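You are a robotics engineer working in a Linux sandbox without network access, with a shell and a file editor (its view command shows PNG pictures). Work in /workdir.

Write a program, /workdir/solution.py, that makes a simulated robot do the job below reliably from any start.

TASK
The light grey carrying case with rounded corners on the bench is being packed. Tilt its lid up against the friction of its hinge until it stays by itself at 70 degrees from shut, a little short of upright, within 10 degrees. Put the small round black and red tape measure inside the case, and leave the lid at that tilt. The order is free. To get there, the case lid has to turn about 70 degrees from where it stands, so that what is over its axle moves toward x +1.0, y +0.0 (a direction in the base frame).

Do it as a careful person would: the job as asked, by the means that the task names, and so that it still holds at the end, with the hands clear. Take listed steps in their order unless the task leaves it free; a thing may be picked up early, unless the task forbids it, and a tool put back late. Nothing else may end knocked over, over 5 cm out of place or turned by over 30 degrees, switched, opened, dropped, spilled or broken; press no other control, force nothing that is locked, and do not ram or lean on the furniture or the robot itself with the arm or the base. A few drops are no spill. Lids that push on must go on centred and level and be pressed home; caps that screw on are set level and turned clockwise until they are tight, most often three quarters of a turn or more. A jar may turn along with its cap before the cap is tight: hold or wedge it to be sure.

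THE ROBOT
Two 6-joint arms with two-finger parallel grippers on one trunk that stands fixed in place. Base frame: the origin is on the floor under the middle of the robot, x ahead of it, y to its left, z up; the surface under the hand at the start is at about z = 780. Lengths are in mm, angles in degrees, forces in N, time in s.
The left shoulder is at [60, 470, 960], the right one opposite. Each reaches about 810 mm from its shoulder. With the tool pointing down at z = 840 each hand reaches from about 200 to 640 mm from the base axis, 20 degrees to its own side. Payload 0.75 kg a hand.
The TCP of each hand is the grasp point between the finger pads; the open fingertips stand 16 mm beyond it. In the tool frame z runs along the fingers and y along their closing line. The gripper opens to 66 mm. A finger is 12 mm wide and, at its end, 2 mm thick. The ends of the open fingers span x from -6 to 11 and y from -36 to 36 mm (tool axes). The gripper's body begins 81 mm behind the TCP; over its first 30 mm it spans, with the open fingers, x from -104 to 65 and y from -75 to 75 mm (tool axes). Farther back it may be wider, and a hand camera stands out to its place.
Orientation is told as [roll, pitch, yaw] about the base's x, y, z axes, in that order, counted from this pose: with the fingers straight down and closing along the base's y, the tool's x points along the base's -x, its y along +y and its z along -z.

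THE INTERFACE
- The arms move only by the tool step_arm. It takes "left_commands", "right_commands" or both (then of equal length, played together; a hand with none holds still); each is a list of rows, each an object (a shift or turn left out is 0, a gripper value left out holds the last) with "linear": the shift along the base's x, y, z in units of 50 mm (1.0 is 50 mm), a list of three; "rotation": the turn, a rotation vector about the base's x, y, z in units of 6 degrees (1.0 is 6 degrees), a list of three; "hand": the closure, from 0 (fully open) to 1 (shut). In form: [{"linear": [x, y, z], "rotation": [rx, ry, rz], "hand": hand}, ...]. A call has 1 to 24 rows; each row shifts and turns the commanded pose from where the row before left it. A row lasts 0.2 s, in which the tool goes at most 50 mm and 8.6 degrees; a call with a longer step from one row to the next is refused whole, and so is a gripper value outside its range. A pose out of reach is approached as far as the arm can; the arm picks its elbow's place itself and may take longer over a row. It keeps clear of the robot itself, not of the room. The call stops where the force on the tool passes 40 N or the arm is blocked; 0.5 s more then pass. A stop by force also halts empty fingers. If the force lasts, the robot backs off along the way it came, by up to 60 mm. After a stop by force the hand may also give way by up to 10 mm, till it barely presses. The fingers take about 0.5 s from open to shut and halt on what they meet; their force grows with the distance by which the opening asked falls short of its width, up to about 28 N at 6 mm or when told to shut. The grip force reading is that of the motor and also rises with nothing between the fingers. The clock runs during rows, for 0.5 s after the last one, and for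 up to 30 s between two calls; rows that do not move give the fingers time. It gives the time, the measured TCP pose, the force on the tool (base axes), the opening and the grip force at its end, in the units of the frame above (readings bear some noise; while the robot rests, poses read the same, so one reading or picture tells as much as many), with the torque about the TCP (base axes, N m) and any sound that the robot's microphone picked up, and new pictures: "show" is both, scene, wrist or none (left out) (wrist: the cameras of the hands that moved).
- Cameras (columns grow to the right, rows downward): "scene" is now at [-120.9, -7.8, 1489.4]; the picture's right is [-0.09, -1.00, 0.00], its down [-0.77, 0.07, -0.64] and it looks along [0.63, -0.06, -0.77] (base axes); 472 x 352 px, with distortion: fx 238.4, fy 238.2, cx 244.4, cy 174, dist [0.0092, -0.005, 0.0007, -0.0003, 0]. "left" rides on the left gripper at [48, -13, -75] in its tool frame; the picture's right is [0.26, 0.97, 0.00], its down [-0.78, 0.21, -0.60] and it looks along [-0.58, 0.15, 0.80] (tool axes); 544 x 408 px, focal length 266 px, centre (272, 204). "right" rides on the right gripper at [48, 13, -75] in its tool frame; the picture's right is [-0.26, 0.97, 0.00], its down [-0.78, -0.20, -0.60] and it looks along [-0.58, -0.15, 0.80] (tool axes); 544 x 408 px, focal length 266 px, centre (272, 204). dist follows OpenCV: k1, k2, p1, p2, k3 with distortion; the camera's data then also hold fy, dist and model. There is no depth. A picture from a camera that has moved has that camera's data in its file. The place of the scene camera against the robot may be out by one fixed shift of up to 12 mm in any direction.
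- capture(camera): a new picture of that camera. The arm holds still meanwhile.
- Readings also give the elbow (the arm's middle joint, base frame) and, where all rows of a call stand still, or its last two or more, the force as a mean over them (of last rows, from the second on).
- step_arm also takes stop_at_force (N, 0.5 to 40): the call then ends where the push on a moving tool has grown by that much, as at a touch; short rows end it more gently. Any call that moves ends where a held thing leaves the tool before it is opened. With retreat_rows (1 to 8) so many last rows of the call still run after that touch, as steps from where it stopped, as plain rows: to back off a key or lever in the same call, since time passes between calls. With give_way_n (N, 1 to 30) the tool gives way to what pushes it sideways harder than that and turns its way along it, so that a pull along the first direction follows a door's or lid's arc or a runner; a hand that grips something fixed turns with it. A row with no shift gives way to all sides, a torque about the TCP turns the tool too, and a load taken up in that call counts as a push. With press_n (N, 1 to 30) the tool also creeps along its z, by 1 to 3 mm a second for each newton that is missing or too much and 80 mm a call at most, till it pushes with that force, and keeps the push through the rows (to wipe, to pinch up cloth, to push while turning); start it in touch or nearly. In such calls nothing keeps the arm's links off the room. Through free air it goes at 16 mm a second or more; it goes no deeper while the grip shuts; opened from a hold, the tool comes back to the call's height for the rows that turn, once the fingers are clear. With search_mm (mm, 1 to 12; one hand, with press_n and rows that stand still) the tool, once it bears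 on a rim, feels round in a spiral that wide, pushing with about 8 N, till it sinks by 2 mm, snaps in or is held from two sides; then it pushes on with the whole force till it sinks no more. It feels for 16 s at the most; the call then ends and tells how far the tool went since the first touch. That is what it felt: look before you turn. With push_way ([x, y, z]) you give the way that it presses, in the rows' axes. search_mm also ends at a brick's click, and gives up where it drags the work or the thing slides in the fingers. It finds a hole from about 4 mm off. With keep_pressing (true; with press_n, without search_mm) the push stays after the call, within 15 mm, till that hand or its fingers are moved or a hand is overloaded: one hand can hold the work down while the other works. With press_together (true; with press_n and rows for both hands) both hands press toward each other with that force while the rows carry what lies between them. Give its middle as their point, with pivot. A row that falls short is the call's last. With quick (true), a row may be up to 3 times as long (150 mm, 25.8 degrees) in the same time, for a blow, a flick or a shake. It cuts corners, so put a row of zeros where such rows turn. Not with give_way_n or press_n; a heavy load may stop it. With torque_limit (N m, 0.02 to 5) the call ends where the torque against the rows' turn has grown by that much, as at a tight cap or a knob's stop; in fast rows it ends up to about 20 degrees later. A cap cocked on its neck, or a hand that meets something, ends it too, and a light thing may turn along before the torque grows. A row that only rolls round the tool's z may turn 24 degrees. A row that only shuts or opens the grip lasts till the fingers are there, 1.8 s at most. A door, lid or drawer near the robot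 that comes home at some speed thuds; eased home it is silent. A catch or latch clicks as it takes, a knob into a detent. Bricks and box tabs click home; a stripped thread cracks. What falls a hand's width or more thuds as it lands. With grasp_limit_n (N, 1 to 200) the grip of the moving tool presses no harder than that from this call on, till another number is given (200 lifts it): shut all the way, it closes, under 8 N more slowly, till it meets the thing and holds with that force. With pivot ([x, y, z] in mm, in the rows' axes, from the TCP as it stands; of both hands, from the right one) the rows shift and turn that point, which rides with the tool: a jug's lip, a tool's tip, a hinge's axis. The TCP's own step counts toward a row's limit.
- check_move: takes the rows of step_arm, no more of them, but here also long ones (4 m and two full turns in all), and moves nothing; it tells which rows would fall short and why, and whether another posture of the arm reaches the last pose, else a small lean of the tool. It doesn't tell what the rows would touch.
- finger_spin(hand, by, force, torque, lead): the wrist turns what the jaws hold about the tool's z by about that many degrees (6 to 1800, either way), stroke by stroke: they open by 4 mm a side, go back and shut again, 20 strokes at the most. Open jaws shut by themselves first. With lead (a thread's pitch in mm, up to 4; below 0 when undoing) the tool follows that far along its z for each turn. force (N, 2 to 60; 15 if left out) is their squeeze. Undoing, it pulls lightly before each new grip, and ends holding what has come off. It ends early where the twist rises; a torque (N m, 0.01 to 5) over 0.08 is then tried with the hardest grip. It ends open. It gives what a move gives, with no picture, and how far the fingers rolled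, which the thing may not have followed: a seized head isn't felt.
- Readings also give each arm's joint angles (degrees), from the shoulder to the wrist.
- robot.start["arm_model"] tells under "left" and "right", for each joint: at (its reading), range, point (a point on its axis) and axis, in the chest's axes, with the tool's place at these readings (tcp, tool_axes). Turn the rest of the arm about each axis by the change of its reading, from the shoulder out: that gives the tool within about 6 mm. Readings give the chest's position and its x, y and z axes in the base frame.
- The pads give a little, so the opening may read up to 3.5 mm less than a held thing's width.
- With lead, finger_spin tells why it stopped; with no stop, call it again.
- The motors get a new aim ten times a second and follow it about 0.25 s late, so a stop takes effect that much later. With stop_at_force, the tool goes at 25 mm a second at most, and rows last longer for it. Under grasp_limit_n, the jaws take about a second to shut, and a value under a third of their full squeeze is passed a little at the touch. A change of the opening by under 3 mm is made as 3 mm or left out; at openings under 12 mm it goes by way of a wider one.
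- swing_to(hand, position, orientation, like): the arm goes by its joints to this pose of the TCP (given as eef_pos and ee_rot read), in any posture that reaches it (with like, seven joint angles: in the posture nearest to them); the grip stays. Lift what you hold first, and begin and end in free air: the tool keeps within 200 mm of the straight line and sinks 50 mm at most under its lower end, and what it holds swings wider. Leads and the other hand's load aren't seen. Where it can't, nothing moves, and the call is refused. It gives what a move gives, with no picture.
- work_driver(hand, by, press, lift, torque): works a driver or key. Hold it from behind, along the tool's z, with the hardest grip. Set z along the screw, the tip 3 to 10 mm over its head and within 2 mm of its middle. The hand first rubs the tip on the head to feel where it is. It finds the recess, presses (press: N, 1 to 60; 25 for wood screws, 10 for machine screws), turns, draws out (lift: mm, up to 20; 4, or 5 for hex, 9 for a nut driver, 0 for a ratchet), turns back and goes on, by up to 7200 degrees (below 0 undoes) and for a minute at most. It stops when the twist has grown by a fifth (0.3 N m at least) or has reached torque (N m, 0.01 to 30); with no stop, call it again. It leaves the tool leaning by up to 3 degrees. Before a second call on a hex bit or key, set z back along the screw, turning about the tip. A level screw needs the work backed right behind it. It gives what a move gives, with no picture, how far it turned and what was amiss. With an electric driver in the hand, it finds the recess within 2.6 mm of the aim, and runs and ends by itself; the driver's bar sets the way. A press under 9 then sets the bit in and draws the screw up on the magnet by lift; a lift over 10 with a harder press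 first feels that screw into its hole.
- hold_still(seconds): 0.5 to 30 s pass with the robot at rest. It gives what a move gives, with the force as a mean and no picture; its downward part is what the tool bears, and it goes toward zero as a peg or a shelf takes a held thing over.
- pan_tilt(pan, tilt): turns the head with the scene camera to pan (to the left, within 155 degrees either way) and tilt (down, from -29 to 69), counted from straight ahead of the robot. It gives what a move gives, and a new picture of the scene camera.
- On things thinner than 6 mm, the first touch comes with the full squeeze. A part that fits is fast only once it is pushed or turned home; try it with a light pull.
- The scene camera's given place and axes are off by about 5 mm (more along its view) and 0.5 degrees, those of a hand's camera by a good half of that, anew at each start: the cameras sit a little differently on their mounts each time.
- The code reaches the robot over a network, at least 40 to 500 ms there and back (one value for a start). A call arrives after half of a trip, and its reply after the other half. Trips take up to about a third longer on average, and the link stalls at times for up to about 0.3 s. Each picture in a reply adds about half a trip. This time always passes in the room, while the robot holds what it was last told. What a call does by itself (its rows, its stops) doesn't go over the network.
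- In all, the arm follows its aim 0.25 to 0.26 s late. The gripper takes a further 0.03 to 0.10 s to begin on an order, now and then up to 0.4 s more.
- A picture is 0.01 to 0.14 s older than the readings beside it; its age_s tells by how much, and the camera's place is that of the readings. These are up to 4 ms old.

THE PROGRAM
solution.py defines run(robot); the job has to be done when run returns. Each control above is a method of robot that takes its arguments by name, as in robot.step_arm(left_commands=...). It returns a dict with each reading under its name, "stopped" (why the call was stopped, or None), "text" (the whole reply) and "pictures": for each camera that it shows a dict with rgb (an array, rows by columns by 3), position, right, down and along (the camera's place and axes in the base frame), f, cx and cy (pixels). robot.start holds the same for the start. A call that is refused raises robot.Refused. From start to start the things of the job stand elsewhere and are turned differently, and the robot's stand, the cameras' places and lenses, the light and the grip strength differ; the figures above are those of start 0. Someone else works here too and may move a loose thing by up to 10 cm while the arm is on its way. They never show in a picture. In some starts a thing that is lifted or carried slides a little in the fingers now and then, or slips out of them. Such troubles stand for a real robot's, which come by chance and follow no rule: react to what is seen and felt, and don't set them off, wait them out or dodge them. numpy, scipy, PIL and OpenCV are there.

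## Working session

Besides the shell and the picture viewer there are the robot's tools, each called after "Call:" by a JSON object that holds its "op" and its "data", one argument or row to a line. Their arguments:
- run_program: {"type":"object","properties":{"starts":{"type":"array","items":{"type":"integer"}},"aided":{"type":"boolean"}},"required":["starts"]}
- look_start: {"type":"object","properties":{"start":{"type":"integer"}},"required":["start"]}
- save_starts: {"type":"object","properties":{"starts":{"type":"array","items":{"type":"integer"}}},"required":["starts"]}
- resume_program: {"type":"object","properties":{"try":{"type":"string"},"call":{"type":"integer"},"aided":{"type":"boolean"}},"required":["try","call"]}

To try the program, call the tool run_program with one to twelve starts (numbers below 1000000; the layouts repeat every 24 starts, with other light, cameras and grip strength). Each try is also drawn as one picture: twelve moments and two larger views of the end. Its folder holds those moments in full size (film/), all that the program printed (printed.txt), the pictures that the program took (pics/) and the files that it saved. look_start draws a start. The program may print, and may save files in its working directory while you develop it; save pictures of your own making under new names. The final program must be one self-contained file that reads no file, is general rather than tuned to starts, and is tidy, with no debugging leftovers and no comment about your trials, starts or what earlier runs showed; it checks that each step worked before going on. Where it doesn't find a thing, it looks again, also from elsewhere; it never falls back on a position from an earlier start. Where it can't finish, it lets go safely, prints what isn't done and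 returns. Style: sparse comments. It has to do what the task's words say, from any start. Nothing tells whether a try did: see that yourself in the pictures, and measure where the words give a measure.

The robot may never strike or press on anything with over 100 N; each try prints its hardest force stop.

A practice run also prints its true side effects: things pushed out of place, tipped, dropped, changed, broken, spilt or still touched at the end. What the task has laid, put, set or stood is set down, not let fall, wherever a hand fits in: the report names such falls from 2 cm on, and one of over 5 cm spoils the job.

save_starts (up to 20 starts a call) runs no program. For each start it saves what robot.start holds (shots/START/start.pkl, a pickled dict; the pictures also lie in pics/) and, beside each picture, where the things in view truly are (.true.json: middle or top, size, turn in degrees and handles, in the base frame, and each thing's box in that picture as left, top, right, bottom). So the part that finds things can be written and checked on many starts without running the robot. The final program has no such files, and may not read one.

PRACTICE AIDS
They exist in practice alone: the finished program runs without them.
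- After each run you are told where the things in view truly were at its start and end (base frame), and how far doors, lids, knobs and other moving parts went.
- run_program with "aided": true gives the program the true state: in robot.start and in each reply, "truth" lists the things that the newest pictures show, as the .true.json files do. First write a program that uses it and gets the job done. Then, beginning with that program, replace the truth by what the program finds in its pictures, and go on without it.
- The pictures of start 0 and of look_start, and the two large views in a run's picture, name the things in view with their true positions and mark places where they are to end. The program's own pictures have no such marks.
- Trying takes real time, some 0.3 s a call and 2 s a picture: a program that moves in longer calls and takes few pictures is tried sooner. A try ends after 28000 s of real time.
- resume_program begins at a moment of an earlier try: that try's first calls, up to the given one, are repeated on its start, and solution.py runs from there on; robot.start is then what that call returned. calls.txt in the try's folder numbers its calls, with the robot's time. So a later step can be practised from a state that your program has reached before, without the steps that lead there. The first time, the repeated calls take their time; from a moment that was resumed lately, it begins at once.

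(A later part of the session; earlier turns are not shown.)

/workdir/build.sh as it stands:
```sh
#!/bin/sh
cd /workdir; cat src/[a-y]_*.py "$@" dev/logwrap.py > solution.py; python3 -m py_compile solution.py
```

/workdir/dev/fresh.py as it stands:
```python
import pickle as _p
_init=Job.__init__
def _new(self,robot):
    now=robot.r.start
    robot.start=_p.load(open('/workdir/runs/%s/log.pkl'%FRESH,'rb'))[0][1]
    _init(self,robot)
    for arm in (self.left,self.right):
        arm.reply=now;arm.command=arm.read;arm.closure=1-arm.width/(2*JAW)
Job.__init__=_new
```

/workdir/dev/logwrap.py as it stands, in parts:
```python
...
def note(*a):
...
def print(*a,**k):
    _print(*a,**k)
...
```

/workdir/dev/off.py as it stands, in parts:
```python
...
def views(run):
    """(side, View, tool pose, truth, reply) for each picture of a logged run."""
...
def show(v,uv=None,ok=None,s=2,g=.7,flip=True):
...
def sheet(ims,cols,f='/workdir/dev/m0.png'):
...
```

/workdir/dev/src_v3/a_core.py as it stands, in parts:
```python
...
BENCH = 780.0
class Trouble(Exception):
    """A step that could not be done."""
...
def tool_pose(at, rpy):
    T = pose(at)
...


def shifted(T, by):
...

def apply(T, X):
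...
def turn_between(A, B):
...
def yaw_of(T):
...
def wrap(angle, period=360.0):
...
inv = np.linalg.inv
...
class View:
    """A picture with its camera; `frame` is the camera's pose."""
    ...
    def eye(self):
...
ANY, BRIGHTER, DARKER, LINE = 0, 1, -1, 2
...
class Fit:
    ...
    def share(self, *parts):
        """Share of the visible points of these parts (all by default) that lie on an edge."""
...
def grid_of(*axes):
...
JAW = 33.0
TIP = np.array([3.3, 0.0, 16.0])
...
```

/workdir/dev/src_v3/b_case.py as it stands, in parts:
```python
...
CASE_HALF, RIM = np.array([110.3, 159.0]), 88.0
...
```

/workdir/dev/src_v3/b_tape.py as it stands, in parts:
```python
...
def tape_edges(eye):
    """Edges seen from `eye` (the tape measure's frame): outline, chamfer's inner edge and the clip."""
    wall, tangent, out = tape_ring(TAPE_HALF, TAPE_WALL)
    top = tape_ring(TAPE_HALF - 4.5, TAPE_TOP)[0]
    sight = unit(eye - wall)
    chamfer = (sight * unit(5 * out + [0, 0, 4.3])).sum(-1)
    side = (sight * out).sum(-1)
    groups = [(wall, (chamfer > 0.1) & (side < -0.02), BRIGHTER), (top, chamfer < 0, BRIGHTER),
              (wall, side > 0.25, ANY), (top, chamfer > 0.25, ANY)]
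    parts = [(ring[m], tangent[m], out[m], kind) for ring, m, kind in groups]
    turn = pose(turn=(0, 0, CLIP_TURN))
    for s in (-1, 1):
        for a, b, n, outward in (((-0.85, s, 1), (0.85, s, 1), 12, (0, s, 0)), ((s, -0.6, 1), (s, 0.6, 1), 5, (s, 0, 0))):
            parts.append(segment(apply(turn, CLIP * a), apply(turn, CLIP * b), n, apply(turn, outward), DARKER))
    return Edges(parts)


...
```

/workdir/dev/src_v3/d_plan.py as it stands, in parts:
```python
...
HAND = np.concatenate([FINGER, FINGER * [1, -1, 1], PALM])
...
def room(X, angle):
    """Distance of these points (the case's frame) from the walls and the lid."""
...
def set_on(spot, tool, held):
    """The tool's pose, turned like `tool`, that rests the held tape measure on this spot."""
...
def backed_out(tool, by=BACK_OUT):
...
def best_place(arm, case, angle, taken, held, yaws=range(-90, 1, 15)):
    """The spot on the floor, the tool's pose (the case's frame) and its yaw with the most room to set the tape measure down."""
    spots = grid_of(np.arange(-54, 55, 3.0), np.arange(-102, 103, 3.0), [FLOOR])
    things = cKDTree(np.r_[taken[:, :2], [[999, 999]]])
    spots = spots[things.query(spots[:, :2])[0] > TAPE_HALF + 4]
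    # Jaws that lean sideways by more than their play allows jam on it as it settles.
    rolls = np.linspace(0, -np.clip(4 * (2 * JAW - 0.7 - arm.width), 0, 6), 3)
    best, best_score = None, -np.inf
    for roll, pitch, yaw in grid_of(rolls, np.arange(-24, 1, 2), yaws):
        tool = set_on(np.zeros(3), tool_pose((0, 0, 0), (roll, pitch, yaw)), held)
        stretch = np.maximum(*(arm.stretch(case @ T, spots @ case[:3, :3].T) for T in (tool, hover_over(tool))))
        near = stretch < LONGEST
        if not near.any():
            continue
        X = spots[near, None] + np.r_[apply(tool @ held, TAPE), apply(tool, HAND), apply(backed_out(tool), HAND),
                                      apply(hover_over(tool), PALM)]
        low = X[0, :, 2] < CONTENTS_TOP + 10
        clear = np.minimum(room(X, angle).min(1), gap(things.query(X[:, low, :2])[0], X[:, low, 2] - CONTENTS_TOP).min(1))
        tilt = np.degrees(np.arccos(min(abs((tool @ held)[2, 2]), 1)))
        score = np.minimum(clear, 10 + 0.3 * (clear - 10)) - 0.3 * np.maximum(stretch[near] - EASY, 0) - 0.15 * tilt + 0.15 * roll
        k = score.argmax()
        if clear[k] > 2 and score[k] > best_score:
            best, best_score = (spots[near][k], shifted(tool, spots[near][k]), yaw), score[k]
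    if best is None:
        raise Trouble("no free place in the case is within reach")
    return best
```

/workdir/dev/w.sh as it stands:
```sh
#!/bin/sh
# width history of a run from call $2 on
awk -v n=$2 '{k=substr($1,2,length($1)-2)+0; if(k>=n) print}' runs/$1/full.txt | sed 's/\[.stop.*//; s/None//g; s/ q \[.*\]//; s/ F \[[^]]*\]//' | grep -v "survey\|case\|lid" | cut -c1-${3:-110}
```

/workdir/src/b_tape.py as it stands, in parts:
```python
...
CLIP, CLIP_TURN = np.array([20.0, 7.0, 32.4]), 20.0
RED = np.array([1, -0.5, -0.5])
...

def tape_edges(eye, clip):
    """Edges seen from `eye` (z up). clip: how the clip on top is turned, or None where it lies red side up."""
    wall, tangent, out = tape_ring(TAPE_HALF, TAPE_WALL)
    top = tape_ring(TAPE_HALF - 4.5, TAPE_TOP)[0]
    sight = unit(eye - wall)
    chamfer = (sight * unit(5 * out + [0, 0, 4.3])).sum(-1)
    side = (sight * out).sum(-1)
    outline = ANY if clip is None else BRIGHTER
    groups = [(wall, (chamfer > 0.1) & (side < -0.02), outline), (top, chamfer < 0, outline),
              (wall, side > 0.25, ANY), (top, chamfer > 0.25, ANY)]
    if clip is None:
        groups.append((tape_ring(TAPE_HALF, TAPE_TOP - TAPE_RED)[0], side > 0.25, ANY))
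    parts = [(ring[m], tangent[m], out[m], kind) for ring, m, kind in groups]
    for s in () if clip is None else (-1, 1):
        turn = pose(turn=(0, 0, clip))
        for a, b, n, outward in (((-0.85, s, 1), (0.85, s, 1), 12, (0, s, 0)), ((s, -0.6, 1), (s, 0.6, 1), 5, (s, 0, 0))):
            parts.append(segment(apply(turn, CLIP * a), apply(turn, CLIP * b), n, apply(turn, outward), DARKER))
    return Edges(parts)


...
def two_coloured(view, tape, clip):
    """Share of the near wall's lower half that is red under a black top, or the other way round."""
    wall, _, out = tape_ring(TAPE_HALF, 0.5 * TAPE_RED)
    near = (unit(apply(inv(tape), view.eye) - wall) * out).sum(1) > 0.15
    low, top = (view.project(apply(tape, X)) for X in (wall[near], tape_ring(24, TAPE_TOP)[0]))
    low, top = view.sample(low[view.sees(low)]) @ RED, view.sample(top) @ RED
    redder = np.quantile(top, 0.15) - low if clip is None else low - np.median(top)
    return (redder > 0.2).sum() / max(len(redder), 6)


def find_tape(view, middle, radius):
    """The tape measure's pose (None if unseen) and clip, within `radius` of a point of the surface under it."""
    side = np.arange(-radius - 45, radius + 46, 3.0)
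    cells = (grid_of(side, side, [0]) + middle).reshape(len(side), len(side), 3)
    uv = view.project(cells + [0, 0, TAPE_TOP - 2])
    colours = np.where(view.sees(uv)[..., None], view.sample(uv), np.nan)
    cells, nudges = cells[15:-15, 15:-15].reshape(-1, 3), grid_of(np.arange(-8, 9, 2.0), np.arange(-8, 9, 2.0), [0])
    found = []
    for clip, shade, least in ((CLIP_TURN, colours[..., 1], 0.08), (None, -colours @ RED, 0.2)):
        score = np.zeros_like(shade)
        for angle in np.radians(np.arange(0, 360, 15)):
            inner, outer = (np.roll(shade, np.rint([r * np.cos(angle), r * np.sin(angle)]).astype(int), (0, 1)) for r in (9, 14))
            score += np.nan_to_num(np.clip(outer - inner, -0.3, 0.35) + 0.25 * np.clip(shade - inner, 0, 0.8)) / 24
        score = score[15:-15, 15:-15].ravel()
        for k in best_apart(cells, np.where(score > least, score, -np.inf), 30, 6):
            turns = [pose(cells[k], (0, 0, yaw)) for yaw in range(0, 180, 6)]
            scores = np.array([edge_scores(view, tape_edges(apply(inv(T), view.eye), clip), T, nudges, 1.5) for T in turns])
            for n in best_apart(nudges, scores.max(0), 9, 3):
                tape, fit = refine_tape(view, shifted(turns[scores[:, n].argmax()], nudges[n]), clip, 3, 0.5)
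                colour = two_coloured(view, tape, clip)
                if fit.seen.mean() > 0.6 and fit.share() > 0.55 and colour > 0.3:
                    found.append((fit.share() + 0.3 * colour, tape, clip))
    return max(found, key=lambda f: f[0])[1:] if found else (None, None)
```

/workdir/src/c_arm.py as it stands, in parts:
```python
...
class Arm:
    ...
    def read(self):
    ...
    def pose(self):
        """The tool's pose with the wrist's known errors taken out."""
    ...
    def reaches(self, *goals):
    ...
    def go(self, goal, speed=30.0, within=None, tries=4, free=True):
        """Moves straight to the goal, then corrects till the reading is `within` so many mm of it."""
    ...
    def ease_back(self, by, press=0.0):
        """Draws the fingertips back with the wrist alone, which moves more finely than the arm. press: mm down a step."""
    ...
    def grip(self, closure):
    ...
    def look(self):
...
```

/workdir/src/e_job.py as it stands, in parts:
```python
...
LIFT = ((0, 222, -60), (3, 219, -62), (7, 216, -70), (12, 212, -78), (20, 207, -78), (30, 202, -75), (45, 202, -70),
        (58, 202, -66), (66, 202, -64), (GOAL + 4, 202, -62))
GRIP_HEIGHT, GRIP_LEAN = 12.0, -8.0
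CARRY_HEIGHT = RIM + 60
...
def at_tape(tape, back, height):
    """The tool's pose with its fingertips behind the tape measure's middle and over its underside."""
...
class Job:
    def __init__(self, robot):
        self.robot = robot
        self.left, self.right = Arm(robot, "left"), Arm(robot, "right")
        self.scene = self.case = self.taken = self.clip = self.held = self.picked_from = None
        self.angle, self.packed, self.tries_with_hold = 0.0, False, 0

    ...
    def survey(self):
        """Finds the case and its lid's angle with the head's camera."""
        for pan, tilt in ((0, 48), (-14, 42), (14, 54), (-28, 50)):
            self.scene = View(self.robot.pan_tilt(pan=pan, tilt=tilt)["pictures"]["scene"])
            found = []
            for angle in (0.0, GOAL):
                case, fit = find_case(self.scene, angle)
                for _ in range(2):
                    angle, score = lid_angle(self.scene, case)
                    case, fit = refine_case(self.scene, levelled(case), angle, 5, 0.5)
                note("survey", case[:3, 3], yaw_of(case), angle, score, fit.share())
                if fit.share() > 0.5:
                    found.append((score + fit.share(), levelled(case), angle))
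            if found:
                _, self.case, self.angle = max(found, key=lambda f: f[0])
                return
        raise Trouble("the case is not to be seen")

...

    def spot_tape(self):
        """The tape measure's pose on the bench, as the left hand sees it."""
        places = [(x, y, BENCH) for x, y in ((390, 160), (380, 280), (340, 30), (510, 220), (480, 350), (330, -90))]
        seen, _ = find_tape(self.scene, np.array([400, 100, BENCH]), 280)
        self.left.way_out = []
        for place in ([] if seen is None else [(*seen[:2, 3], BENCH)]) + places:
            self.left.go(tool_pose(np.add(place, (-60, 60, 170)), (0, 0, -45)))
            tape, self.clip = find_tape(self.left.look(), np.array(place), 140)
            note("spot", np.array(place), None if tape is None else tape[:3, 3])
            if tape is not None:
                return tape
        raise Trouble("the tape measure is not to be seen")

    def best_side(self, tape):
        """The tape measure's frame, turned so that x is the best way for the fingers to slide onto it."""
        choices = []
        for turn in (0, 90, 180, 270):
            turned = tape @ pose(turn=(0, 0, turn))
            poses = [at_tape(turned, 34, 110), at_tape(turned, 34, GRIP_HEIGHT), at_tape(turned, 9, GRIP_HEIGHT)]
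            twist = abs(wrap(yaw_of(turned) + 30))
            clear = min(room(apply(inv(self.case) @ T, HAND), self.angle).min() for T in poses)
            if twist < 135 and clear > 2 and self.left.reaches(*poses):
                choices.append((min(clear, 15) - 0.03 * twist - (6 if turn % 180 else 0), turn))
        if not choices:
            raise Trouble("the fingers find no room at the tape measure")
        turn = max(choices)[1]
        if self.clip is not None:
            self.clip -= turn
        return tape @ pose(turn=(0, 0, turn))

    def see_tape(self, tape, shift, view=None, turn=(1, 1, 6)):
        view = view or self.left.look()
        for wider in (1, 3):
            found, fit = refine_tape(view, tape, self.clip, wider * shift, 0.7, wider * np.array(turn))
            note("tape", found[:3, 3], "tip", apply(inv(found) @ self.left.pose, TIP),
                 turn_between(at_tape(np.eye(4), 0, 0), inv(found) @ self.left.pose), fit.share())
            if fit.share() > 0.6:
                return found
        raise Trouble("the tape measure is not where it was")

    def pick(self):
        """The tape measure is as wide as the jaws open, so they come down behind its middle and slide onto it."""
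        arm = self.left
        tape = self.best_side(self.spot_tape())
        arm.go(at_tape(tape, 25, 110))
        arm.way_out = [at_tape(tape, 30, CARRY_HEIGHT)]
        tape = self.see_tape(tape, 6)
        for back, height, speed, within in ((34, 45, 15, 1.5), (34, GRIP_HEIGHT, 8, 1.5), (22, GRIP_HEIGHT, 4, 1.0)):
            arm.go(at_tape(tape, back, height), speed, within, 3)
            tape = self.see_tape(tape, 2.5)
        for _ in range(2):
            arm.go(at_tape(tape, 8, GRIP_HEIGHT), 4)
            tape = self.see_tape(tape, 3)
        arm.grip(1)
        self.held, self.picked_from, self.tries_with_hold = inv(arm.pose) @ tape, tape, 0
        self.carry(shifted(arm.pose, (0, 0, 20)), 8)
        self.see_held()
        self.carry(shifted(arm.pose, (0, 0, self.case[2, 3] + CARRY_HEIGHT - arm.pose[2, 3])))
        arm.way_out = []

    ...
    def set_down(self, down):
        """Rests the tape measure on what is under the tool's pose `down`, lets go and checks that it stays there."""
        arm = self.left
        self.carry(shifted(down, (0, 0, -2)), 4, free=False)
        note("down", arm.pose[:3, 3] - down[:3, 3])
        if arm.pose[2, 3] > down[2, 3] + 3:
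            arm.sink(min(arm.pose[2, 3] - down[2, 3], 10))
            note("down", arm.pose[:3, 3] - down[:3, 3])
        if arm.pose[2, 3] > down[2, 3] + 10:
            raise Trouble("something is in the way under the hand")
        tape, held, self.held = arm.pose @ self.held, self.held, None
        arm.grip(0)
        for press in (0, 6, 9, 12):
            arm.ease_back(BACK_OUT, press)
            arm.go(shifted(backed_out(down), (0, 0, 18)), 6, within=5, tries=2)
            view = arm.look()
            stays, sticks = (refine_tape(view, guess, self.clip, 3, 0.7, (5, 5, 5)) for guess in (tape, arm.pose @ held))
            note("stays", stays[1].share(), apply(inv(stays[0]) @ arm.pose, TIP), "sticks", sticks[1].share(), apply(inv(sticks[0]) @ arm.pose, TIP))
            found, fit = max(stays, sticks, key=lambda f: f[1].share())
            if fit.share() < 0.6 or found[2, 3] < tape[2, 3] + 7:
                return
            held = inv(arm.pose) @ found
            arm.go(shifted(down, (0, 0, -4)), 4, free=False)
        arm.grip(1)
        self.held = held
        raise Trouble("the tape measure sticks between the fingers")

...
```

```bash
cd /workdir; dev/w.sh 025_start4 42 135 | head -48; for n in 20 21 3 18 24; do echo "-- $n"; grep -h "stays\|place" runs/025_start$n/full.txt; grep -o " l .* w 6[0-5]\.[0-9] [0-9.]*" runs/025_start$n/full.txt | awk '$NF>5{printf "%s ",$(NF-1)} END{print ""}'; done
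```

```text
[42] tape [364.6 192.3 777.3] tip [-33.8  -0.   11. ] [-0.1  0.3  0.2] 0.86
[43]     t 109.0 l [347.8, 206.2, 806.0] [3.0, -5.0, -58.5] w 65.9 0.0  
[44]     t 110.5 l [348.4, 204.8, 806.7] [3.0, -5.2, -58.8] w 65.9 0.0  
[45] tape [364.  192.2 777.2] tip [-21.2   0.3  11.7] [-0.1 -0.1 -0.1] 0.89
[46]     t 113.2 l [356.5, 195.5, 806.7] [3.0, -5.4, -58.7] w 65.9 0.1  
[46]    TRUE tape measure [363.0, 182.0, 796.0] 129.0 1 
[47] tape [367.6 188.6 777.4] tip [-14.   -0.1  11.6] [-0.  -0.4 -0.1] 0.86
[48]     t 115.2 l [359.8, 192.3, 806.5] [2.8, -4.6, -58.1] w 65.9 0.0  
[48]    TRUE tape measure [366.0, 179.0, 795.0] 129.0 0 
[49] tape [370.5 185.4 777. ] tip [-13.8  -0.1  11.8] [ 0.1  0.5 -0. ] 0.85
[50]     t 117.6 l [360.3, 191.8, 806.5] [2.8, -4.6, -58.0] w 65.3 20.1  
[50]    TRUE tape measure [366.0, 179.0, 796.0] 130.0 0 
[51]     t 119.4 l [360.8, 192.0, 822.6] [2.8, -4.2, -57.7] w 65.3 19.4  
[51]    TRUE tape measure [366.0, 179.0, 812.0] 130.0 0 
[52] tape [371.1 184.6 792.8] tip [-14.   -0.1  12. ] [ 0.2  1.2 -0.1] 0.73
[53]     t 122.5 l [364.6, 193.0, 925.1] [3.5, -4.2, -56.1] w 65.3 19.4  
[53]    TRUE tape measure [368.0, 179.0, 915.0] 130.0 0 
[54]     t 128.7 l [385.3, 152.6, 923.9] [5.6, -21.5, -7.6] w 65.3 20.0  
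[54]    TRUE tape measure [394.0, 151.0, 913.0] 180.0 13 
[55] tape [401.  155.2 894.4] tip [-13.7  -0.2  11.8] [-0.2  0.4  0.1] 0.95
[56]     t 131.7 l [422.5, 84.6, 921.1] [4.3, -22.2, -7.3] w 0.0 13.9 stopped in row 4 (left hand): the held thing left the tool; the c
[56]    TRUE tape measure [429.0, 115.0, 883.0] -169.0 0 
[57]     t 133.9 l [391.1, 141.8, 935.8] [4.2, -22.1, -8.0] w 0.0 15.1  
[58]     t 135.9 l [390.9, 142.0, 935.9] [4.2, -22.1, -7.9] w 65.6 0.0  
[59]     t 139.4 l [296.3, 399.3, 1163.1] [3.3, 1.1, -17.6] w 65.6 0.0  
[61]     t 153.7 l [390.6, 148.7, 995.6] [4.2, -7.5, -57.3] w 65.6 0.0  
[63]     t 159.8 l [441.4, 77.6, 944.5] [2.0, -5.3, -75.5] w 65.6 0.0  
[64] contents [287, 44]
[65]     t 166.7 l [452.0, 194.9, 953.6] [3.9, 2.8, -50.2] w 65.6 0.2  
[66] spot [513.3 132.2 780. ] 
[67]     t 170.9 l [330.8, 222.2, 957.9] [3.6, 2.4, -50.6] w 65.6 0.1  
[68] spot [390. 160. 780.] 
[69]     t 174.9 l [317.6, 341.3, 957.2] [2.5, 3.0, -50.8] w 65.6 0.0  
[70] spot [380. 280. 780.] 
[71]     t 179.7 l [281.4, 87.6, 942.3] [4.6, 2.3, -50.2] w 65.6 0.0  
[72] spot [340.  30. 780.] 
[73]     t 184.6 l [446.3, 280.4, 953.5] [2.1, 4.0, -50.6] w 65.6 0.0  
[74] spot [510. 220. 780.] 
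[75]     t 188.8 l [412.9, 408.3, 957.9] [1.2, 3.6, -50.5] w 65.6 0.1  
[76] spot [480. 350. 780.] 
[77]     t 195.7 l [276.8, -35.0, 942.6] [4.6, 0.5, -48.9] w 65.6 0.0  
[78] spot [330. -90. 780.] 
[79]     t 202.1 l [295.4, 401.3, 1167.0] [3.8, 0.5, -18.2] w 65.6 0.2  
[81]     t 215.8 l [394.4, 144.3, 999.6] [4.1, -7.8, -56.4] w 65.6 0.1  
[83]     t 221.4 l [440.9, 77.8, 943.3] [2.9, -5.7, -76.1] w 65.6 0.0  
[84] contents [342, 53]
[85]     t 227.4 l [427.8, 185.8, 953.8] [3.7, 2.1, -50.6] w 65.6 0.1  
[86] spot [489.3 125.3 780. ] 
-- 20
[57] place [-33.  66.   6.] [-1.4 -8.   0. ] 574.24
[68] stays 0.82 [-23.3  -1.3  30.4] sticks 0.56 [-14.9  -0.2  20.8]
65.2 65.2 65.2 64.8 64.6 64.6 64.6 64.6 64.6 64.6 
-- 21
[60] place [-36.  66.   6.] [  0. -10.   0.] 573.53
[72] stays 0.9 [-18.9  -1.1  24.6] sticks 0.88 [-18.6  -1.1  24.3]
65.1 65.1 65.1 65.1 65.1 65.1 65.1 65.1 65.1 65.1 65.1 
-- 3
[60] place [-24.  72.   6.] [  0. -22. -90.] 575.92
[70] stays 0.62 [-22.9  -1.4  32.2] sticks 0.43 [-13.7  -4.   20.3]
64.9 64.9 64.9 64.9 64.9 64.9 64.9 64.9 64.9 
-- 18
[53] place [-24.  72.   6.] [  0. -22. -90.] 577.1
[63] stays 0.82 [-23.   -4.4  38.2] sticks 0.32 [-15.1  -0.6  18.9]
65.2 65.2 65.2 64.8 64.8 64.8 62.8 62.8 62.8 
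-- 24
[61] place [-27.  66.   6.] [  0. -22. -90.] 580.51
[72] stays 0.88 [-22.5   3.1  33.5] sticks 0.43 [-8.5  2.8 21.7]
65.5 65.5 65.5 63.3 63.3 63.3 63.3 63.3 63.3 63.3 63.3 
```

```bash
cd /workdir; python3 - <<'E'
exec(open('/workdir/dev/off.py').read())
V=views('025_start4');ims=[]
for c,v,P,T,k in V:
    if k in(60,62,64,66): ims.append(show(v,s=1.3 if c!='scene' else 1.5,flip=c!='scene'))
sheet(ims,2)
E
echo "FRESH='018_start20'" > dev/x2.py; ./build.sh dev/x2.py dev/fresh.py
```

```text
(no output)
```

View /workdir/dev/m0.png

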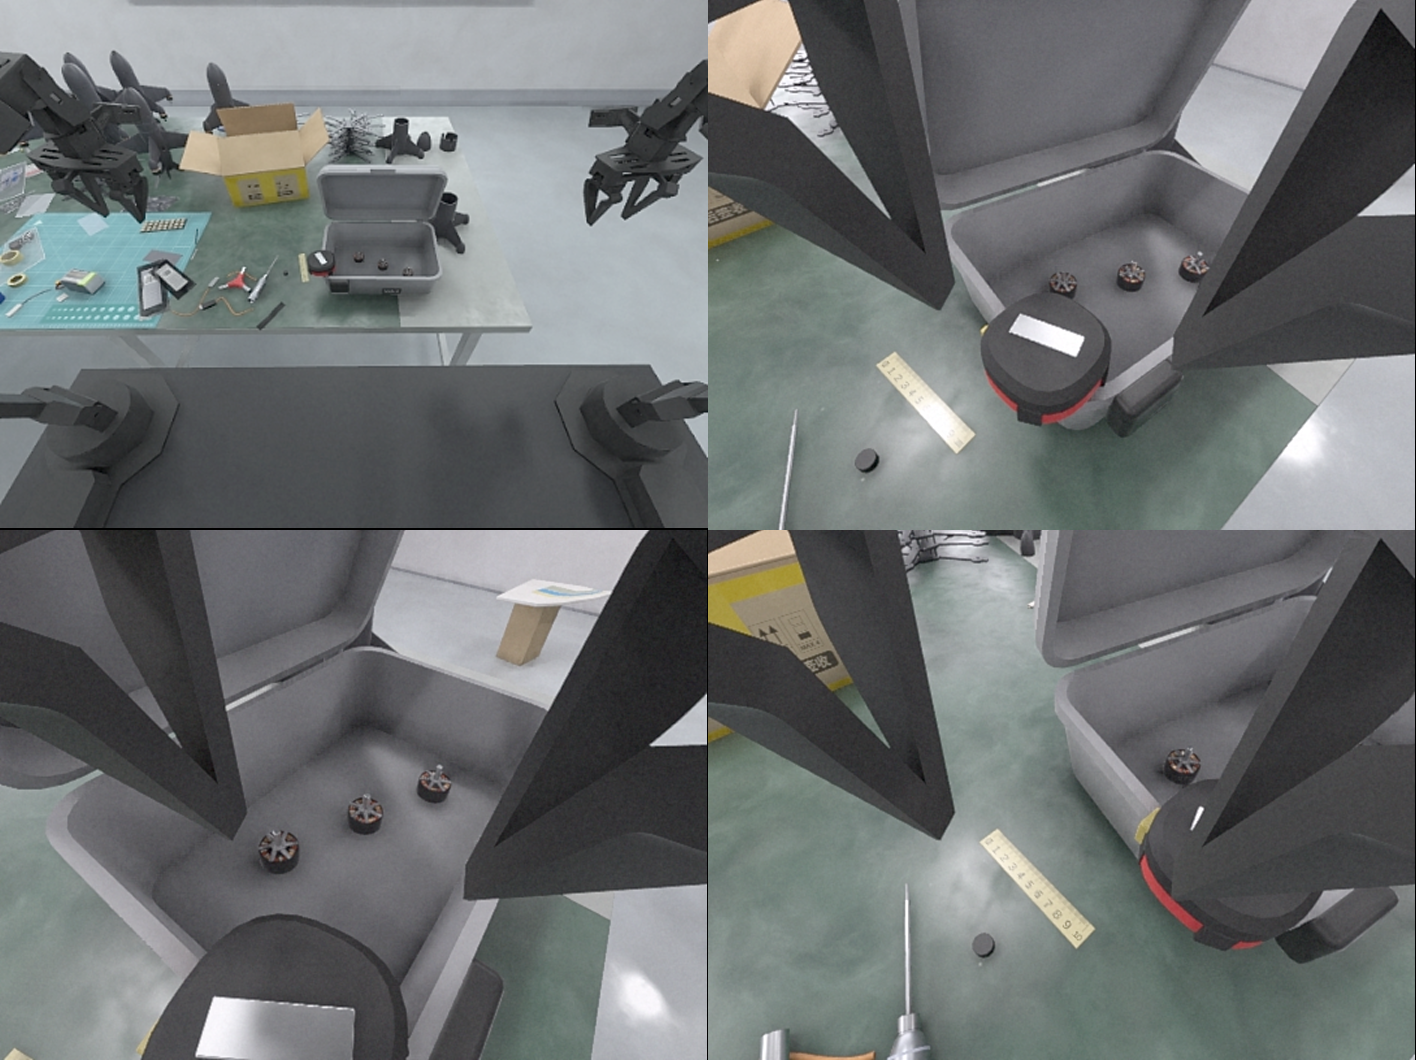

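Call:
{"op": "resume_program", "data": {
  "try": "018_start20",
  "call": 57,
  "aided": true
}}

```text
start 20: the program ran to its end; ended at 226 s after 47 calls; force stops 0; side effects: tape measure tipped; picture: runs/026_start20/film.png
truly, at the start (base frame, mm): case lid middle [492.0, -40.0, 894.0], turned to -0.0 degrees (shut 0.0, open 105.0); tape measure middle [343.0, 195.0, 795.0], turned 17.0 degrees; regulator lead middle [370.0, 458.0, 782.0]; receiver module middle [370.0, 418.0, 784.0], turned 120.0 degrees; receiver lead middle [364.0, 352.0, 782.0]; voltage regulator middle [447.0, 426.0, 784.0], turned 160.0 degrees; antistatic bag middle [460.0, 547.0, 788.0], turned 180.0 degrees; three-way socket wrench middle [439.0, 366.0, 788.0], turned 112.0 degrees; antistatic bag middle [431.0, 590.0, 786.0], turned 180.0 degrees; silver hex driver middle [462.0, 285.0, 790.0], turned -14.0 degrees
truly, at the end (base frame, mm): case lid middle [597.0, -39.0, 982.0], turned to 71.0 degrees (shut 0.0, open 105.0); tape measure middle [464.0, 18.0, 801.0], turned 167.0 degrees; grey carrying case top [498.0, -38.0, 786.0], turned -1.0 degrees; receiver module middle [370.0, 418.0, 784.0], turned 120.0 degrees; receiver lead middle [364.0, 352.0, 782.0]; regulator lead middle [370.0, 458.0, 782.0]; three-way socket wrench middle [439.0, 366.0, 788.0], turned 112.0 degrees; silver hex driver middle [462.0, 285.0, 790.0], turned -14.0 degrees; voltage regulator middle [447.0, 426.0, 784.0], turned 160.0 degrees; battery strap middle [339.0, 248.0, 781.0], its own corners [[384.0, 233.0, 782.0], [305.0, 278.0, 781.0], [296.0, 265.0, 779.0], [374.0, 220.0, 781.0]], 100% lying open; antistatic bag middle [460.0, 547.0, 788.0], turned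 180.0 degrees; antistatic bag middle [431.0, 590.0, 786.0], turned 180.0 degrees; rubber bung middle [479.0, 232.0, 784.0], turned -180.0 degrees
truly, parts that move: case lid turns from 0 (shut) to 105 (open) degrees: -0 at the start, -0 to 71 on the way, 71 at the end
Done: the tape measure is in the case and the lid stands at 72 degrees.
```

```bash
cd /workdir; for n in 20 21 3 18 24 4; do echo "-- $n"; grep -h " tape \[" runs/025_start$n/full.txt | awk 'NR>=4 && NR<=8' | sed 's/.*tip//' | tr '\n' ';'; echo; grep -h "TRUE tape" runs/025_start$n/full.txt | head -4 | cut -c1-70 | tr '\n' ';'; echo;  grep -m1 -o " l .* w 6[0-5]\.[0-9] [123][0-9]\.[0-9]" runs/025_start$n/full.txt; done
```

```text
-- 20
 [-22.5  -0.2  12.5] [ 0.2 -0.2 -0.3] 0.82; [-14.1   0.2  11.9] [ 0.   0.2 -0.8] 0.84; [-14.4   0.2  12.4] [ 0.2  0.3 -0.9] 0.83; [-13.1  -0.4  11.2] [-0.1 -0.5 -0.1] 0.73; [-14.   -0.6  12.4] [-0.5  1.2  1.4] 0.88;
[0]    TRUE tape measure [343.0, 195.0, 795.0] 17.0 0 None;[46]    TRUE tape measure [347.0, 195.0, 795.0] 17.0 0 None;[48]    TRUE tape measure [352.0, 198.0, 795.0] 17.0 0 None;[50]    TRUE tape measure [353.0, 198.0, 796.0] 17.0 0 None;
 l [342.9, 203.5, 807.9] [1.9, -5.8, 16.5] F [-7.5, 5.8, 3.6] w 65.2 31.9
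-- 21
 [-21.    0.   12.1] [ 0.2 -0.2  0.2] 0.92; [-10.2  -0.2  10.3] [-0.3  0.1 -0. ] 0.91; [-11.7  -0.1  11.2] [-0.2 -1.5 -0.2] 0.8; [-10.6  -0.1  10.8] [-0.3 -2.3 -0.4] 0.87; [-10.3  -0.   10.8] [-0.2 -2.6 -0.4] 0.81;
[0]    TRUE tape measure [412.0, 174.0, 795.0] 40.0 0 None;[49]    TRUE tape measure [413.0, 173.0, 795.0] 40.0 0 None;[51]    TRUE tape measure [415.0, 171.0, 797.0] 40.0 3 None;[54]    TRUE tape measure [413.0, 173.0, 809.0] 40.0 3 None;
 l [410.0, 180.6, 808.5] [-0.4, -6.5, -47.8] F [-4.6, 4.2, 1.0] w 65.1 26.4
-- 3
 [-21.7   0.1  10. ] [ 0.2 -0.2  0.1] 0.81; [-14.2   0.3  10.2] [-0.3 -0.3 -1.1] 0.81; [-14.    0.1  12.9] [ 0.2 -0.2 -0.6] 0.83; [-14.    0.2  13.1] [-0.   0.3 -1.1] 0.74; [-14.    0.2  13.4] [-0.2  0.1 -1.2] 0.73;
[0]    TRUE tape measure [345.0, 135.0, 795.0] -148.0 0 None;[49]    TRUE tape measure [348.0, 137.0, 795.0] -148.0 0 None;[51]    TRUE tape measure [353.0, 141.0, 795.0] -147.0 0 None;[52]    TRUE tape measure [353.0, 141.0, 796.0] -147.0 0 None;
 l [342.2, 135.3, 808.8] [-0.1, -6.6, 34.1] F [-7.2, 5.7, 2.9] w 64.9 32.5
-- 18
 [-22.4  -0.   12. ] [-0.1  0.2 -0.2] 0.83; [-13.7  -0.6  10.5] [-0.2 -0.4  0.4] 0.81; [-12.2  -0.9  11.5] [-0.1 -0.   3.6] 0.75; [-12.1  -0.8  11.8] [ 0.2 -0.1  3.9] 0.85; [-13.   -0.9  13.1] [-0.6  2.   3.5] 0.95;
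[0]    TRUE tape measure [420.0, 126.0, 796.0] -85.0 1 None;[42]    TRUE tape measure [421.0, 122.0, 796.0] -86.0 1 None;[44]    TRUE tape measure [421.0, 117.0, 796.0] -89.0 1 None;[46]    TRUE tape measure [421.0, 117.0, 796.0] -89.0 2 None;
 l [420.6, 128.6, 810.9] [0.7, -9.5, -83.6] F [-8.3, 8.5, 2.4] w 65.2 30.7
-- 24
 [-21.5   0.4  11.5] [ 0.2 -0.1 -0.4] 0.96; [-13.1   0.5  12.7] [-0.2  0.2 -2.6] 0.96; [-12.6   0.5  13.2] [-0.1  0.1 -3. ] 0.98; [-12.6   0.6  13.2] [-0.1  0.2 -3. ] 0.92; [-14.8   1.9  14. ] [-0.6 -0.7 -7.6] 0.94;
[0]    TRUE tape measure [337.0, 144.0, 795.0] -155.0 0 None;[50]    TRUE tape measure [339.0, 146.0, 796.0] -153.0 0 None;[51]    TRUE tape measure [339.0, 146.0, 795.0] -153.0 0 None;[52]    TRUE tape measure [343.0, 146.0, 795.0] -150.0 0 None;
 l [335.8, 143.4, 810.3] [0.7, -9.0, 27.7] F [-7.9, 6.1, 3.7] w 65.5 21.1
-- 4
 [-21.2   0.3  11.7] [-0.1 -0.1 -0.1] 0.89; [-14.   -0.1  11.6] [-0.  -0.4 -0.1] 0.86; [-13.8  -0.1  11.8] [ 0.1  0.5 -0. ] 0.85; [-14.   -0.1  12. ] [ 0.2  1.2 -0.1] 0.73; [-13.7  -0.2  11.8] [-0.2  0.4  0.1] 0.95;
[0]    TRUE tape measure [359.0, 186.0, 796.0] 129.0 1 None;[46]    TRUE tape measure [363.0, 182.0, 796.0] 129.0 1 None;[48]    TRUE tape measure [366.0, 179.0, 795.0] 129.0 0 None;[50]    TRUE tape measure [366.0, 179.0, 796.0] 130.0 0 None;
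 l [360.3, 191.8, 806.5] [2.8, -4.6, -58.0] F [-9.6, 10.5, 3.0] w 65.3 20.1
```

```bash
cd /workdir; python3 - <<'E'
def rep(a,b):
    global s
    assert s.count(a)==1,(a,s.count(a))
    s=s.replace(a,b)
p='src/b_tape.py';s=open(p).read()
rep('''def tape_edges(eye, clip):
    """Edges seen from `eye` (z up). clip: how the clip on top is turned, or None where it lies red side up."""''','''def tape_edges(eye, upright):
    """Edges seen from `eye` (z up), with the black side and its clip up or else the red side."""''')
rep("outline = ANY if clip is None else BRIGHTER","outline = BRIGHTER if upright else ANY")
rep("    if clip is None:\n        groups","    if not upright:\n        groups")
rep("""    for s in () if clip is None else (-1, 1):
        turn = pose(turn=(0, 0, clip))
""","""    turn = pose(turn=(0, 0, CLIP_TURN))
    for s in (-1, 1) if upright else ():
""")
rep("np.quantile(top, 0.15) - low if clip is None else low - np.median(top)","low - np.median(top) if upright else np.quantile(top, 0.15) - low")
rep("((CLIP_TURN, colours[..., 1], 0.08), (None, -colours @ RED, 0.2))","((True, colours[..., 1], 0.08), (False, -colours @ RED, 0.2))")
rep("The tape measure's pose (None if unseen) and clip, within `radius` of a point of the surface under it.","The tape measure's pose (None if unseen) within `radius` of a point of the surface under it, and if it is upright.")
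import re
s=re.sub(r'(?<![\w.])clip(?=[,)])','upright',s)
open(p,'w').write(s)
p='src/e_job.py';s=open(p).read()
s=s.replace('self.clip','self.upright')
a=s.index("    def best_side");b=s.index("    def see_tape")
s=s[:a]+'''    def best_side(self, tape):
        """The turn of the tape measure's frame that makes x the best way for the fingers to slide onto it."""
        choices = []
        for turn in range(0, 360, 15):
            turned = tape @ pose(turn=(0, 0, turn))
            poses = [at_tape(turned, 34, 110), at_tape(turned, 34, GRIP_HEIGHT), at_tape(turned, 3, GRIP_HEIGHT)]
            twist = abs(wrap(yaw_of(turned) + 30))
            clear = min(room(apply(inv(self.case) @ T, HAND), self.angle).min() for T in poses)
            if twist < 120 and clear > 2 and self.left.reaches(*poses):
                off_narrow = abs(wrap(turn - 90, 180))
                choices.append((min(clear, 12) - 0.03 * twist - 0.1 * off_narrow, turn))
        if not choices:
            raise Trouble("the fingers find no room at the tape measure")
        note("side", max(choices), yaw_of(tape))
        return pose(turn=(0, 0, max(choices)[1]))

'''+s[b:]
rep("""        tape = self.best_side(self.spot_tape())
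        arm.go(at_tape(tape, 25, 110))
        arm.way_out = [at_tape(tape, 30, CARRY_HEIGHT)]
""","""        tape = self.spot_tape()
        side = self.side = self.best_side(tape)
        arm.go(at_tape(tape @ side, 25, 110))
        arm.way_out = [at_tape(tape @ side, 30, CARRY_HEIGHT)]
""")
rep("arm.go(at_tape(tape, back, height), speed, within, 3)","arm.go(at_tape(tape @ side, back, height), speed, within, 3)")
rep("arm.go(at_tape(tape, 8, GRIP_HEIGHT), 4)","arm.go(at_tape(tape @ side, 8, GRIP_HEIGHT), 4)")
rep("inv(arm.pose) @ tape, tape, 0","inv(arm.pose) @ tape, tape @ side, 0")
rep("""            note("tape", found[:3, 3], "tip", apply(inv(found) @ self.left.pose, TIP),
                 turn_between(at_tape(np.eye(4), 0, 0), inv(found) @ self.left.pose), fit.share())""","""            note("tape", found[:3, 3], "tip", apply(inv(found @ self.side) @ self.left.pose, TIP), turn_between(at_tape(np.eye(4), 0, 0), inv(found @ self.side) @ self.left.pose), fit.share())""")
rep("apply(inv(stays[0]) @ arm.pose, TIP)","apply(inv(stays[0] @ self.side) @ arm.pose, TIP)")
rep("apply(inv(sticks[0]) @ arm.pose, TIP)","apply(inv(sticks[0] @ self.side) @ arm.pose, TIP)")
open(p,'w').write(s)
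E
sed -n '14,80p' src/b_tape.py | grep -n "upright\|clip"
cat > dev/x6.py <<'E'
FRESH='018_start20'
SET=[90,90,90,45,90,45,90,45]
CUR=[None]
def best_side(self,tape):
    return min((pose(turn=(0,0,CUR[0]+k)) for k in (0,180)),key=lambda S:abs(wrap(yaw_of(tape@S)+20)))
Job.best_side=best_side
def see_held(self):
    arm=self.left
    base=shifted(arm.pose,(0,0,-17));out=[apply(inv(self.held@self.side),TIP)[0].round(1),(arm.width,arm.reply['left_grip_force'])]
    try:
        for k in range(16):
            arm.go(shifted(base,(-20*(k%2),50*(k%2),45 if k%2 else 25)),12)
            if abs(arm.width-out[-1][0])>0.25: out.append((arm.width,k))
        arm.go(shifted(base,(-5,8,15)),10);arm.go(shifted(base,(-5,8,-1)),5)
    except Trouble as t:
        out.append(('lost',k,TRUTH['tape measure']['centre'],TRUTH['tape measure']['tilt']))
    print(CUR[0],out);self.held=None
    arm.grip(0);arm.ease_back(6);arm.go(shifted(backed_out(arm.pose),(0,0,60)),8)
    raise Trouble('next')
Job.see_held=see_held
def advance(self):
    if not SET: raise SystemExit
    CUR[0]=SET.pop(0)
    if self.case is None: self.survey()
    self.scene = View(self.robot.pan_tilt(pan=0, tilt=48)["pictures"]["scene"])
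    self.pick()
Job.advance=advance
E
./build.sh dev/x6.py dev/fresh.py
```

```text
6:def tape_edges(eye, upright):
7:    """Edges seen from `eye` (z up), with the black side and its clip up or else the red side."""
13:    outline = BRIGHTER if upright else ANY
16:    if not upright:
20:    for s in (-1, 1) if upright else ():
26:def refine_tape(view, guess, upright, shift, aim=1.0, turn=(1, 1, 6)):
27:    return refine(view, lambda eye: tape_edges(eye, upright), guess, (0, 0, TAPE_TOP), shift, aim, np.array(turn))
30:def two_coloured(view, tape, upright):
36:    redder = low - np.median(top) if upright else np.quantile(top, 0.15) - low
41:    """The tape measure's pose (None if unseen) within `radius` of a point of the surface under it, and if it is upright."""
48:    for upright, shade, least in ((True, colours[..., 1], 0.08), (False, -colours @ RED, 0.2)):
52:            score += np.nan_to_num(np.clip(outer - inner, -0.3, 0.35) + 0.25 * np.clip(shade - inner, 0, 0.8)) / 24
56:            scores = np.array([edge_scores(view, tape_edges(apply(inv(T), view.eye), upright), T, nudges, 1.5) for T in turns])
58:                tape, fit = refine_tape(view, shifted(turns[scores[:, n].argmax()], nudges[n]), upright, 3, 0.5)
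59:                colour = two_coloured(view, tape, upright)
61:                    found.append((fit.share() + 0.3 * colour, tape, upright))
```

Call:
{"op": "resume_program", "data": {
  "try": "018_start20",
  "call": 30,
  "aided": true
}}

```text
start 20: the program ran to its end; ended at 693 s after 349 calls; force stops 0; side effects: none; picture: runs/027_start20/film.png
truly, at the start (base frame, mm): case lid middle [492.0, -40.0, 894.0], turned to -0.0 degrees (shut 0.0, open 105.0); tape measure middle [343.0, 195.0, 795.0], turned 17.0 degrees; regulator lead middle [370.0, 458.0, 782.0]; receiver module middle [370.0, 418.0, 784.0], turned 120.0 degrees; receiver lead middle [364.0, 352.0, 782.0]; voltage regulator middle [447.0, 426.0, 784.0], turned 160.0 degrees; antistatic bag middle [460.0, 547.0, 788.0], turned 180.0 degrees; three-way socket wrench middle [439.0, 366.0, 788.0], turned 112.0 degrees; antistatic bag middle [431.0, 590.0, 786.0], turned 180.0 degrees; silver hex driver middle [462.0, 285.0, 790.0], turned -14.0 degrees
truly, at the end (base frame, mm): case lid middle [597.0, -39.0, 982.0], turned to 71.0 degrees (shut 0.0, open 105.0); tape measure middle [325.0, 227.0, 796.0], turned 32.0 degrees; grey carrying case top [498.0, -38.0, 786.0], turned -1.0 degrees; receiver module middle [370.0, 418.0, 784.0], turned 120.0 degrees; receiver lead middle [364.0, 352.0, 782.0]; regulator lead middle [370.0, 458.0, 782.0]; three-way socket wrench middle [439.0, 366.0, 788.0], turned 112.0 degrees; silver hex driver middle [462.0, 285.0, 790.0], turned -14.0 degrees; voltage regulator middle [447.0, 426.0, 784.0], turned 160.0 degrees; battery strap middle [339.0, 248.0, 781.0], its own corners [[383.0, 231.0, 782.0], [305.0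, 278.0, 781.0], [295.0, 265.0, 780.0], [373.0, 219.0, 781.0]], 100% lying open; antistatic bag middle [460.0, 547.0, 788.0], turned 180.0 degrees; antistatic bag middle [431.0, 590.0, 786.0], turned 180.0 degrees
truly, parts that move: case lid turns from 0 (shut) to 105 (open) degrees: -0 at the start, -0 to 71 on the way, 71 at the end
90 [np.float64(-8.5), (65.2, 32.3), (63.7, 5), (61.9, 9)]
Trouble: next
90 [np.float64(-9.6), (65.2, 30.4), (62.8, 11)]
Trouble: next
90 [np.float64(-10.0), (65.0, 32.1), (62.8, 4), (61.6, 6), (60.7, 11)]
Trouble: next
45 [np.float64(-10.9), (65.0, 30.1), (63.5, 13), (62.5, 15)]
Trouble: next
90 [np.float64(-9.7), (65.2, 31.9)]
Trouble: next
45 [np.float64(-10.6), (65.2, 31.0), (64.3, 6), (63.2, 8)]
Trouble: next
90 [np.float64(-9.4), (65.2, 31.7), (62.6, 3), (61.9, 5), (61.2, 10)]
Trouble: next
45 [np.float64(-10.8), (65.2, 30.9), (63.7, 13)]
Trouble: next
```

```bash
cd /workdir; python3 - <<'E'
def rep(a,b):
    global s
    assert s.count(a)==1,(a,s.count(a))
    s=s.replace(a,b)
p='src/d_plan.py';s=open(p).read()
rep("""    # Jaws that lean sideways by more than their play allows jam on it as it settles.
    rolls = np.linspace(0, -np.clip(4 * (2 * JAW - 0.7 - arm.width), 0, 6), 3)
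""","")
rep("""    for roll, pitch, yaw in grid_of(rolls, np.arange(-24, 1, 2), yaws):
        tool = set_on(np.zeros(3), tool_pose((0, 0, 0), (roll, pitch, yaw)), held)""","""    # No roll: jaws that lean sideways jam on it as it settles.
    for pitch, yaw in grid_of(np.arange(-24, 1, 2), yaws):
        tool = set_on(np.zeros(3), tool_pose((0, 0, 0), (0, pitch, yaw)), held)""")
rep(" - 0.15 * tilt + 0.15 * roll"," - 0.15 * tilt")
open(p,'w').write(s)
p='src/e_job.py';s=open(p).read()
a=s.index("    def spot_tape");b=s.index("    def best_side")
s=s[:a]+'''    def spot_tape(self):
        """The tape measure's pose on the bench or on the case's rim, as the left hand sees it."""
        seen, _ = find_tape(self.scene, np.array([400, 100, BENCH]), 280)
        places = [] if seen is None else [(*seen[:2, 3], BENCH)]
        places += [(390, 160, BENCH), apply(self.case, (-70, 130, RIM))]
        places += [(x, y, BENCH) for x, y in ((380, 280), (340, 30), (510, 220), (480, 350), (330, -90))]
        self.left.way_out = []
        for place in np.array(places):
            self.left.go(tool_pose(place + (-60, 60, 170), (0, 0, -45)))
            tape, self.upright = find_tape(self.left.look(), place, 140)
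            note("spot", place, None if tape is None else tape[:3, 3])
            if tape is not None:
                return tape
        raise Trouble("the tape measure is not to be seen")

'''+s[b:]
rep("""        for _ in range(2):
            arm.go(at_tape(tape @ side, 8, GRIP_HEIGHT), 4)
            tape = self.see_tape(tape, 3)
        arm.grip(1)
        self.held, self.picked_from, self.tries_with_hold = inv(arm.pose) @ tape, tape @ side, 0
""","""        on_bench = tape[2, 3] < self.case[2, 3] + RIM / 2
        for back in (8, 6) if on_bench else (10,):
            arm.go(at_tape(tape @ side, back, GRIP_HEIGHT), 4)
            tape = self.see_tape(tape, 3)
        arm.grip(1)
        self.held, self.tries_with_hold = inv(arm.pose) @ tape, 0
        if on_bench or self.picked_from is None:
            self.picked_from = tape @ side
""")
open(p,'w').write(s)
E
echo "FRESH='025_start4'" > dev/x2.py; ./build.sh dev/x2.py dev/fresh.py
```

```text
(no output)
```

Call:
{"op": "resume_program", "data": {
  "try": "025_start4",
  "call": 59,
  "aided": true
}}

```text
start 4: the program ran to its end; ended at 259 s after 53 calls; force stops 0; side effects: none; picture: runs/028_start4/film.png
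truly, at the start (base frame, mm): case lid middle [492.0, -40.0, 894.0], turned to -0.0 degrees (shut 0.0, open 105.0); tape measure middle [359.0, 186.0, 796.0], turned 129.0 degrees; battery strap middle [338.0, 246.0, 781.0], its own corners [[381.0, 227.0, 781.0], [307.0, 279.0, 781.0], [296.0, 267.0, 779.0], [371.0, 215.0, 780.0]], 100% lying open; grey carrying case middle [483.0, -40.0, 824.0], turned 0.0 degrees
truly, at the end (base frame, mm): case lid middle [595.0, -39.0, 982.0], turned to 70.6 degrees (shut 0.0, open 105.0); tape measure middle [472.0, 29.0, 801.0], turned -91.0 degrees; grey carrying case top [497.0, -38.0, 786.0], turned -1.0 degrees; receiver module middle [371.0, 418.0, 784.0], turned 120.0 degrees; receiver lead middle [365.0, 352.0, 782.0]; regulator lead middle [370.0, 457.0, 782.0]; three-way socket wrench middle [439.0, 366.0, 788.0], turned 112.0 degrees; silver hex driver middle [462.0, 284.0, 790.0], turned -14.0 degrees; voltage regulator middle [447.0, 426.0, 784.0], turned 160.0 degrees; battery strap middle [338.0, 246.0, 781.0], its own corners [[382.0, 227.0, 781.0], [306.0, 279.0, 781.0], [296.0, 267.0, 779.0], [371.0, 215.0, 781.0]], 100% lying open; servo lead middle [474.0, 353.0, 782.0]; antistatic bag middle [460.0, 547.0, 788.0], turned 180.0 degrees
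truly, parts that move: case lid turns from 0 (shut) to 105 (open) degrees: -0 at the start, -0 to 70.7 on the way, 70.6 at the end
Done: the tape measure is in the case and the lid stands at 72 degrees.
```

```bash
cd /workdir; dev/w.sh 028_start4 5 125 | grep -v "     t " | head -50
```

```text
[5] contents [329, 0]
[7] spot [489.4 126.  780. ] 
[9] spot [390. 160. 780.] 
[11] spot [432.8  93.5 863.5] [434.4 117.  864.3]
[11] side (np.float64(10.532939475529794), 270) 11.1
[13] tape [434.3 116.7 864.3] tip [-25.7   1.3 108.2] [-1.1  0.   0.4] 0.93
[16] tape [433.9 117.4 864.3] tip [-33.5  -0.1  46.4] [-0.  -0.  -0.4] 0.89
[19] tape [433.7 117.7 864.4] tip [-34.1  -0.3  11.7] [-0.1  0.1 -0.4] 0.93
[23] tape [433.4 117.6 863.9] tip [-21.2  -0.1  11.5] [-0.  -0.2 -0.3] 0.95
[24]    TRUE tape measure [429.0, 113.0, 883.0] -170.0 0 
[25] tape [433.  116.3 864.1] tip [-10.9  -0.2  10.6] [-0.  -0.5  0.3] 0.91
[26]    TRUE tape measure [429.0, 112.0, 883.0] -170.0 0 
[27]    TRUE tape measure [428.0, 113.0, 897.0] -169.0 1 
[28]    TRUE tape measure [428.0, 112.0, 898.0] -169.0 1 
[28] tape [431.9 115.7 877.9] tip [-10.8  -0.3  10.7] [-0.1 -0.2  0.6] 0.89
[29]    TRUE tape measure [429.0, 113.0, 917.0] -169.0 1 
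[30]    TRUE tape measure [392.0, 145.0, 925.0] -91.0 15 
[31] tape [398.6 149.6 905.4] tip [-10.6  -0.3  10.6] [-0.4 -0.4  0.3] 0.98
[32]    TRUE tape measure [465.0, 40.0, 900.0] -90.0 14 
[33]    TRUE tape measure [464.0, 40.0, 900.0] -90.0 13 
[33] tape [470.2  42.2 880.2] tip [-10.6  -0.2  10.7] [-0.  -0.3  0.3] 0.85
[33] place [-30.  69.   6.] [  0. -14.   0.] 573.5
[34]    TRUE tape measure [462.0, 36.0, 901.0] -91.0 12 
[35]    TRUE tape measure [468.0, 32.0, 848.0] -91.0 9 
[36]    TRUE tape measure [465.0, 32.0, 845.0] -91.0 8 
[37] tape [469.1  34.7 825.6] tip [-10.7  -0.4  10.7] [-0.4 -0.4  0.8] 0.92
[38]    TRUE tape measure [468.0, 34.0, 812.0] -91.0 6 
[39]    TRUE tape measure [469.0, 30.0, 816.0] -91.0 7 
[40]    TRUE tape measure [470.0, 30.0, 805.0] -91.0 6 
[40] down [-0.2  0.1  0.5]
[41]    TRUE tape measure [472.0, 29.0, 801.0] -91.0 0 
[45] stays 0.9 [-17.6   0.3  33.3] sticks 0.54 [-5.4  0.3 22.5]
```

```bash
cd /workdir; cat > dev/x7.py <<'E'
_LIFT=LIFT
_lift=Job.lift_lid
N=[0]
def lift_lid(self):
    global LIFT
    N[0]+=1
    if N[0]==1: LIFT=_LIFT[:7]
    elif N[0]==2: LIFT=_LIFT+((82,202,-60),(90,202,-58))
    else: LIFT=_LIFT
    _lift(self)
Job.lift_lid=lift_lid
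def pick(self):
    print('lid set',self.angle);raise SystemExit
Job.pick=pick
E
./build.sh dev/x7.py
```

```text
(no output)
```

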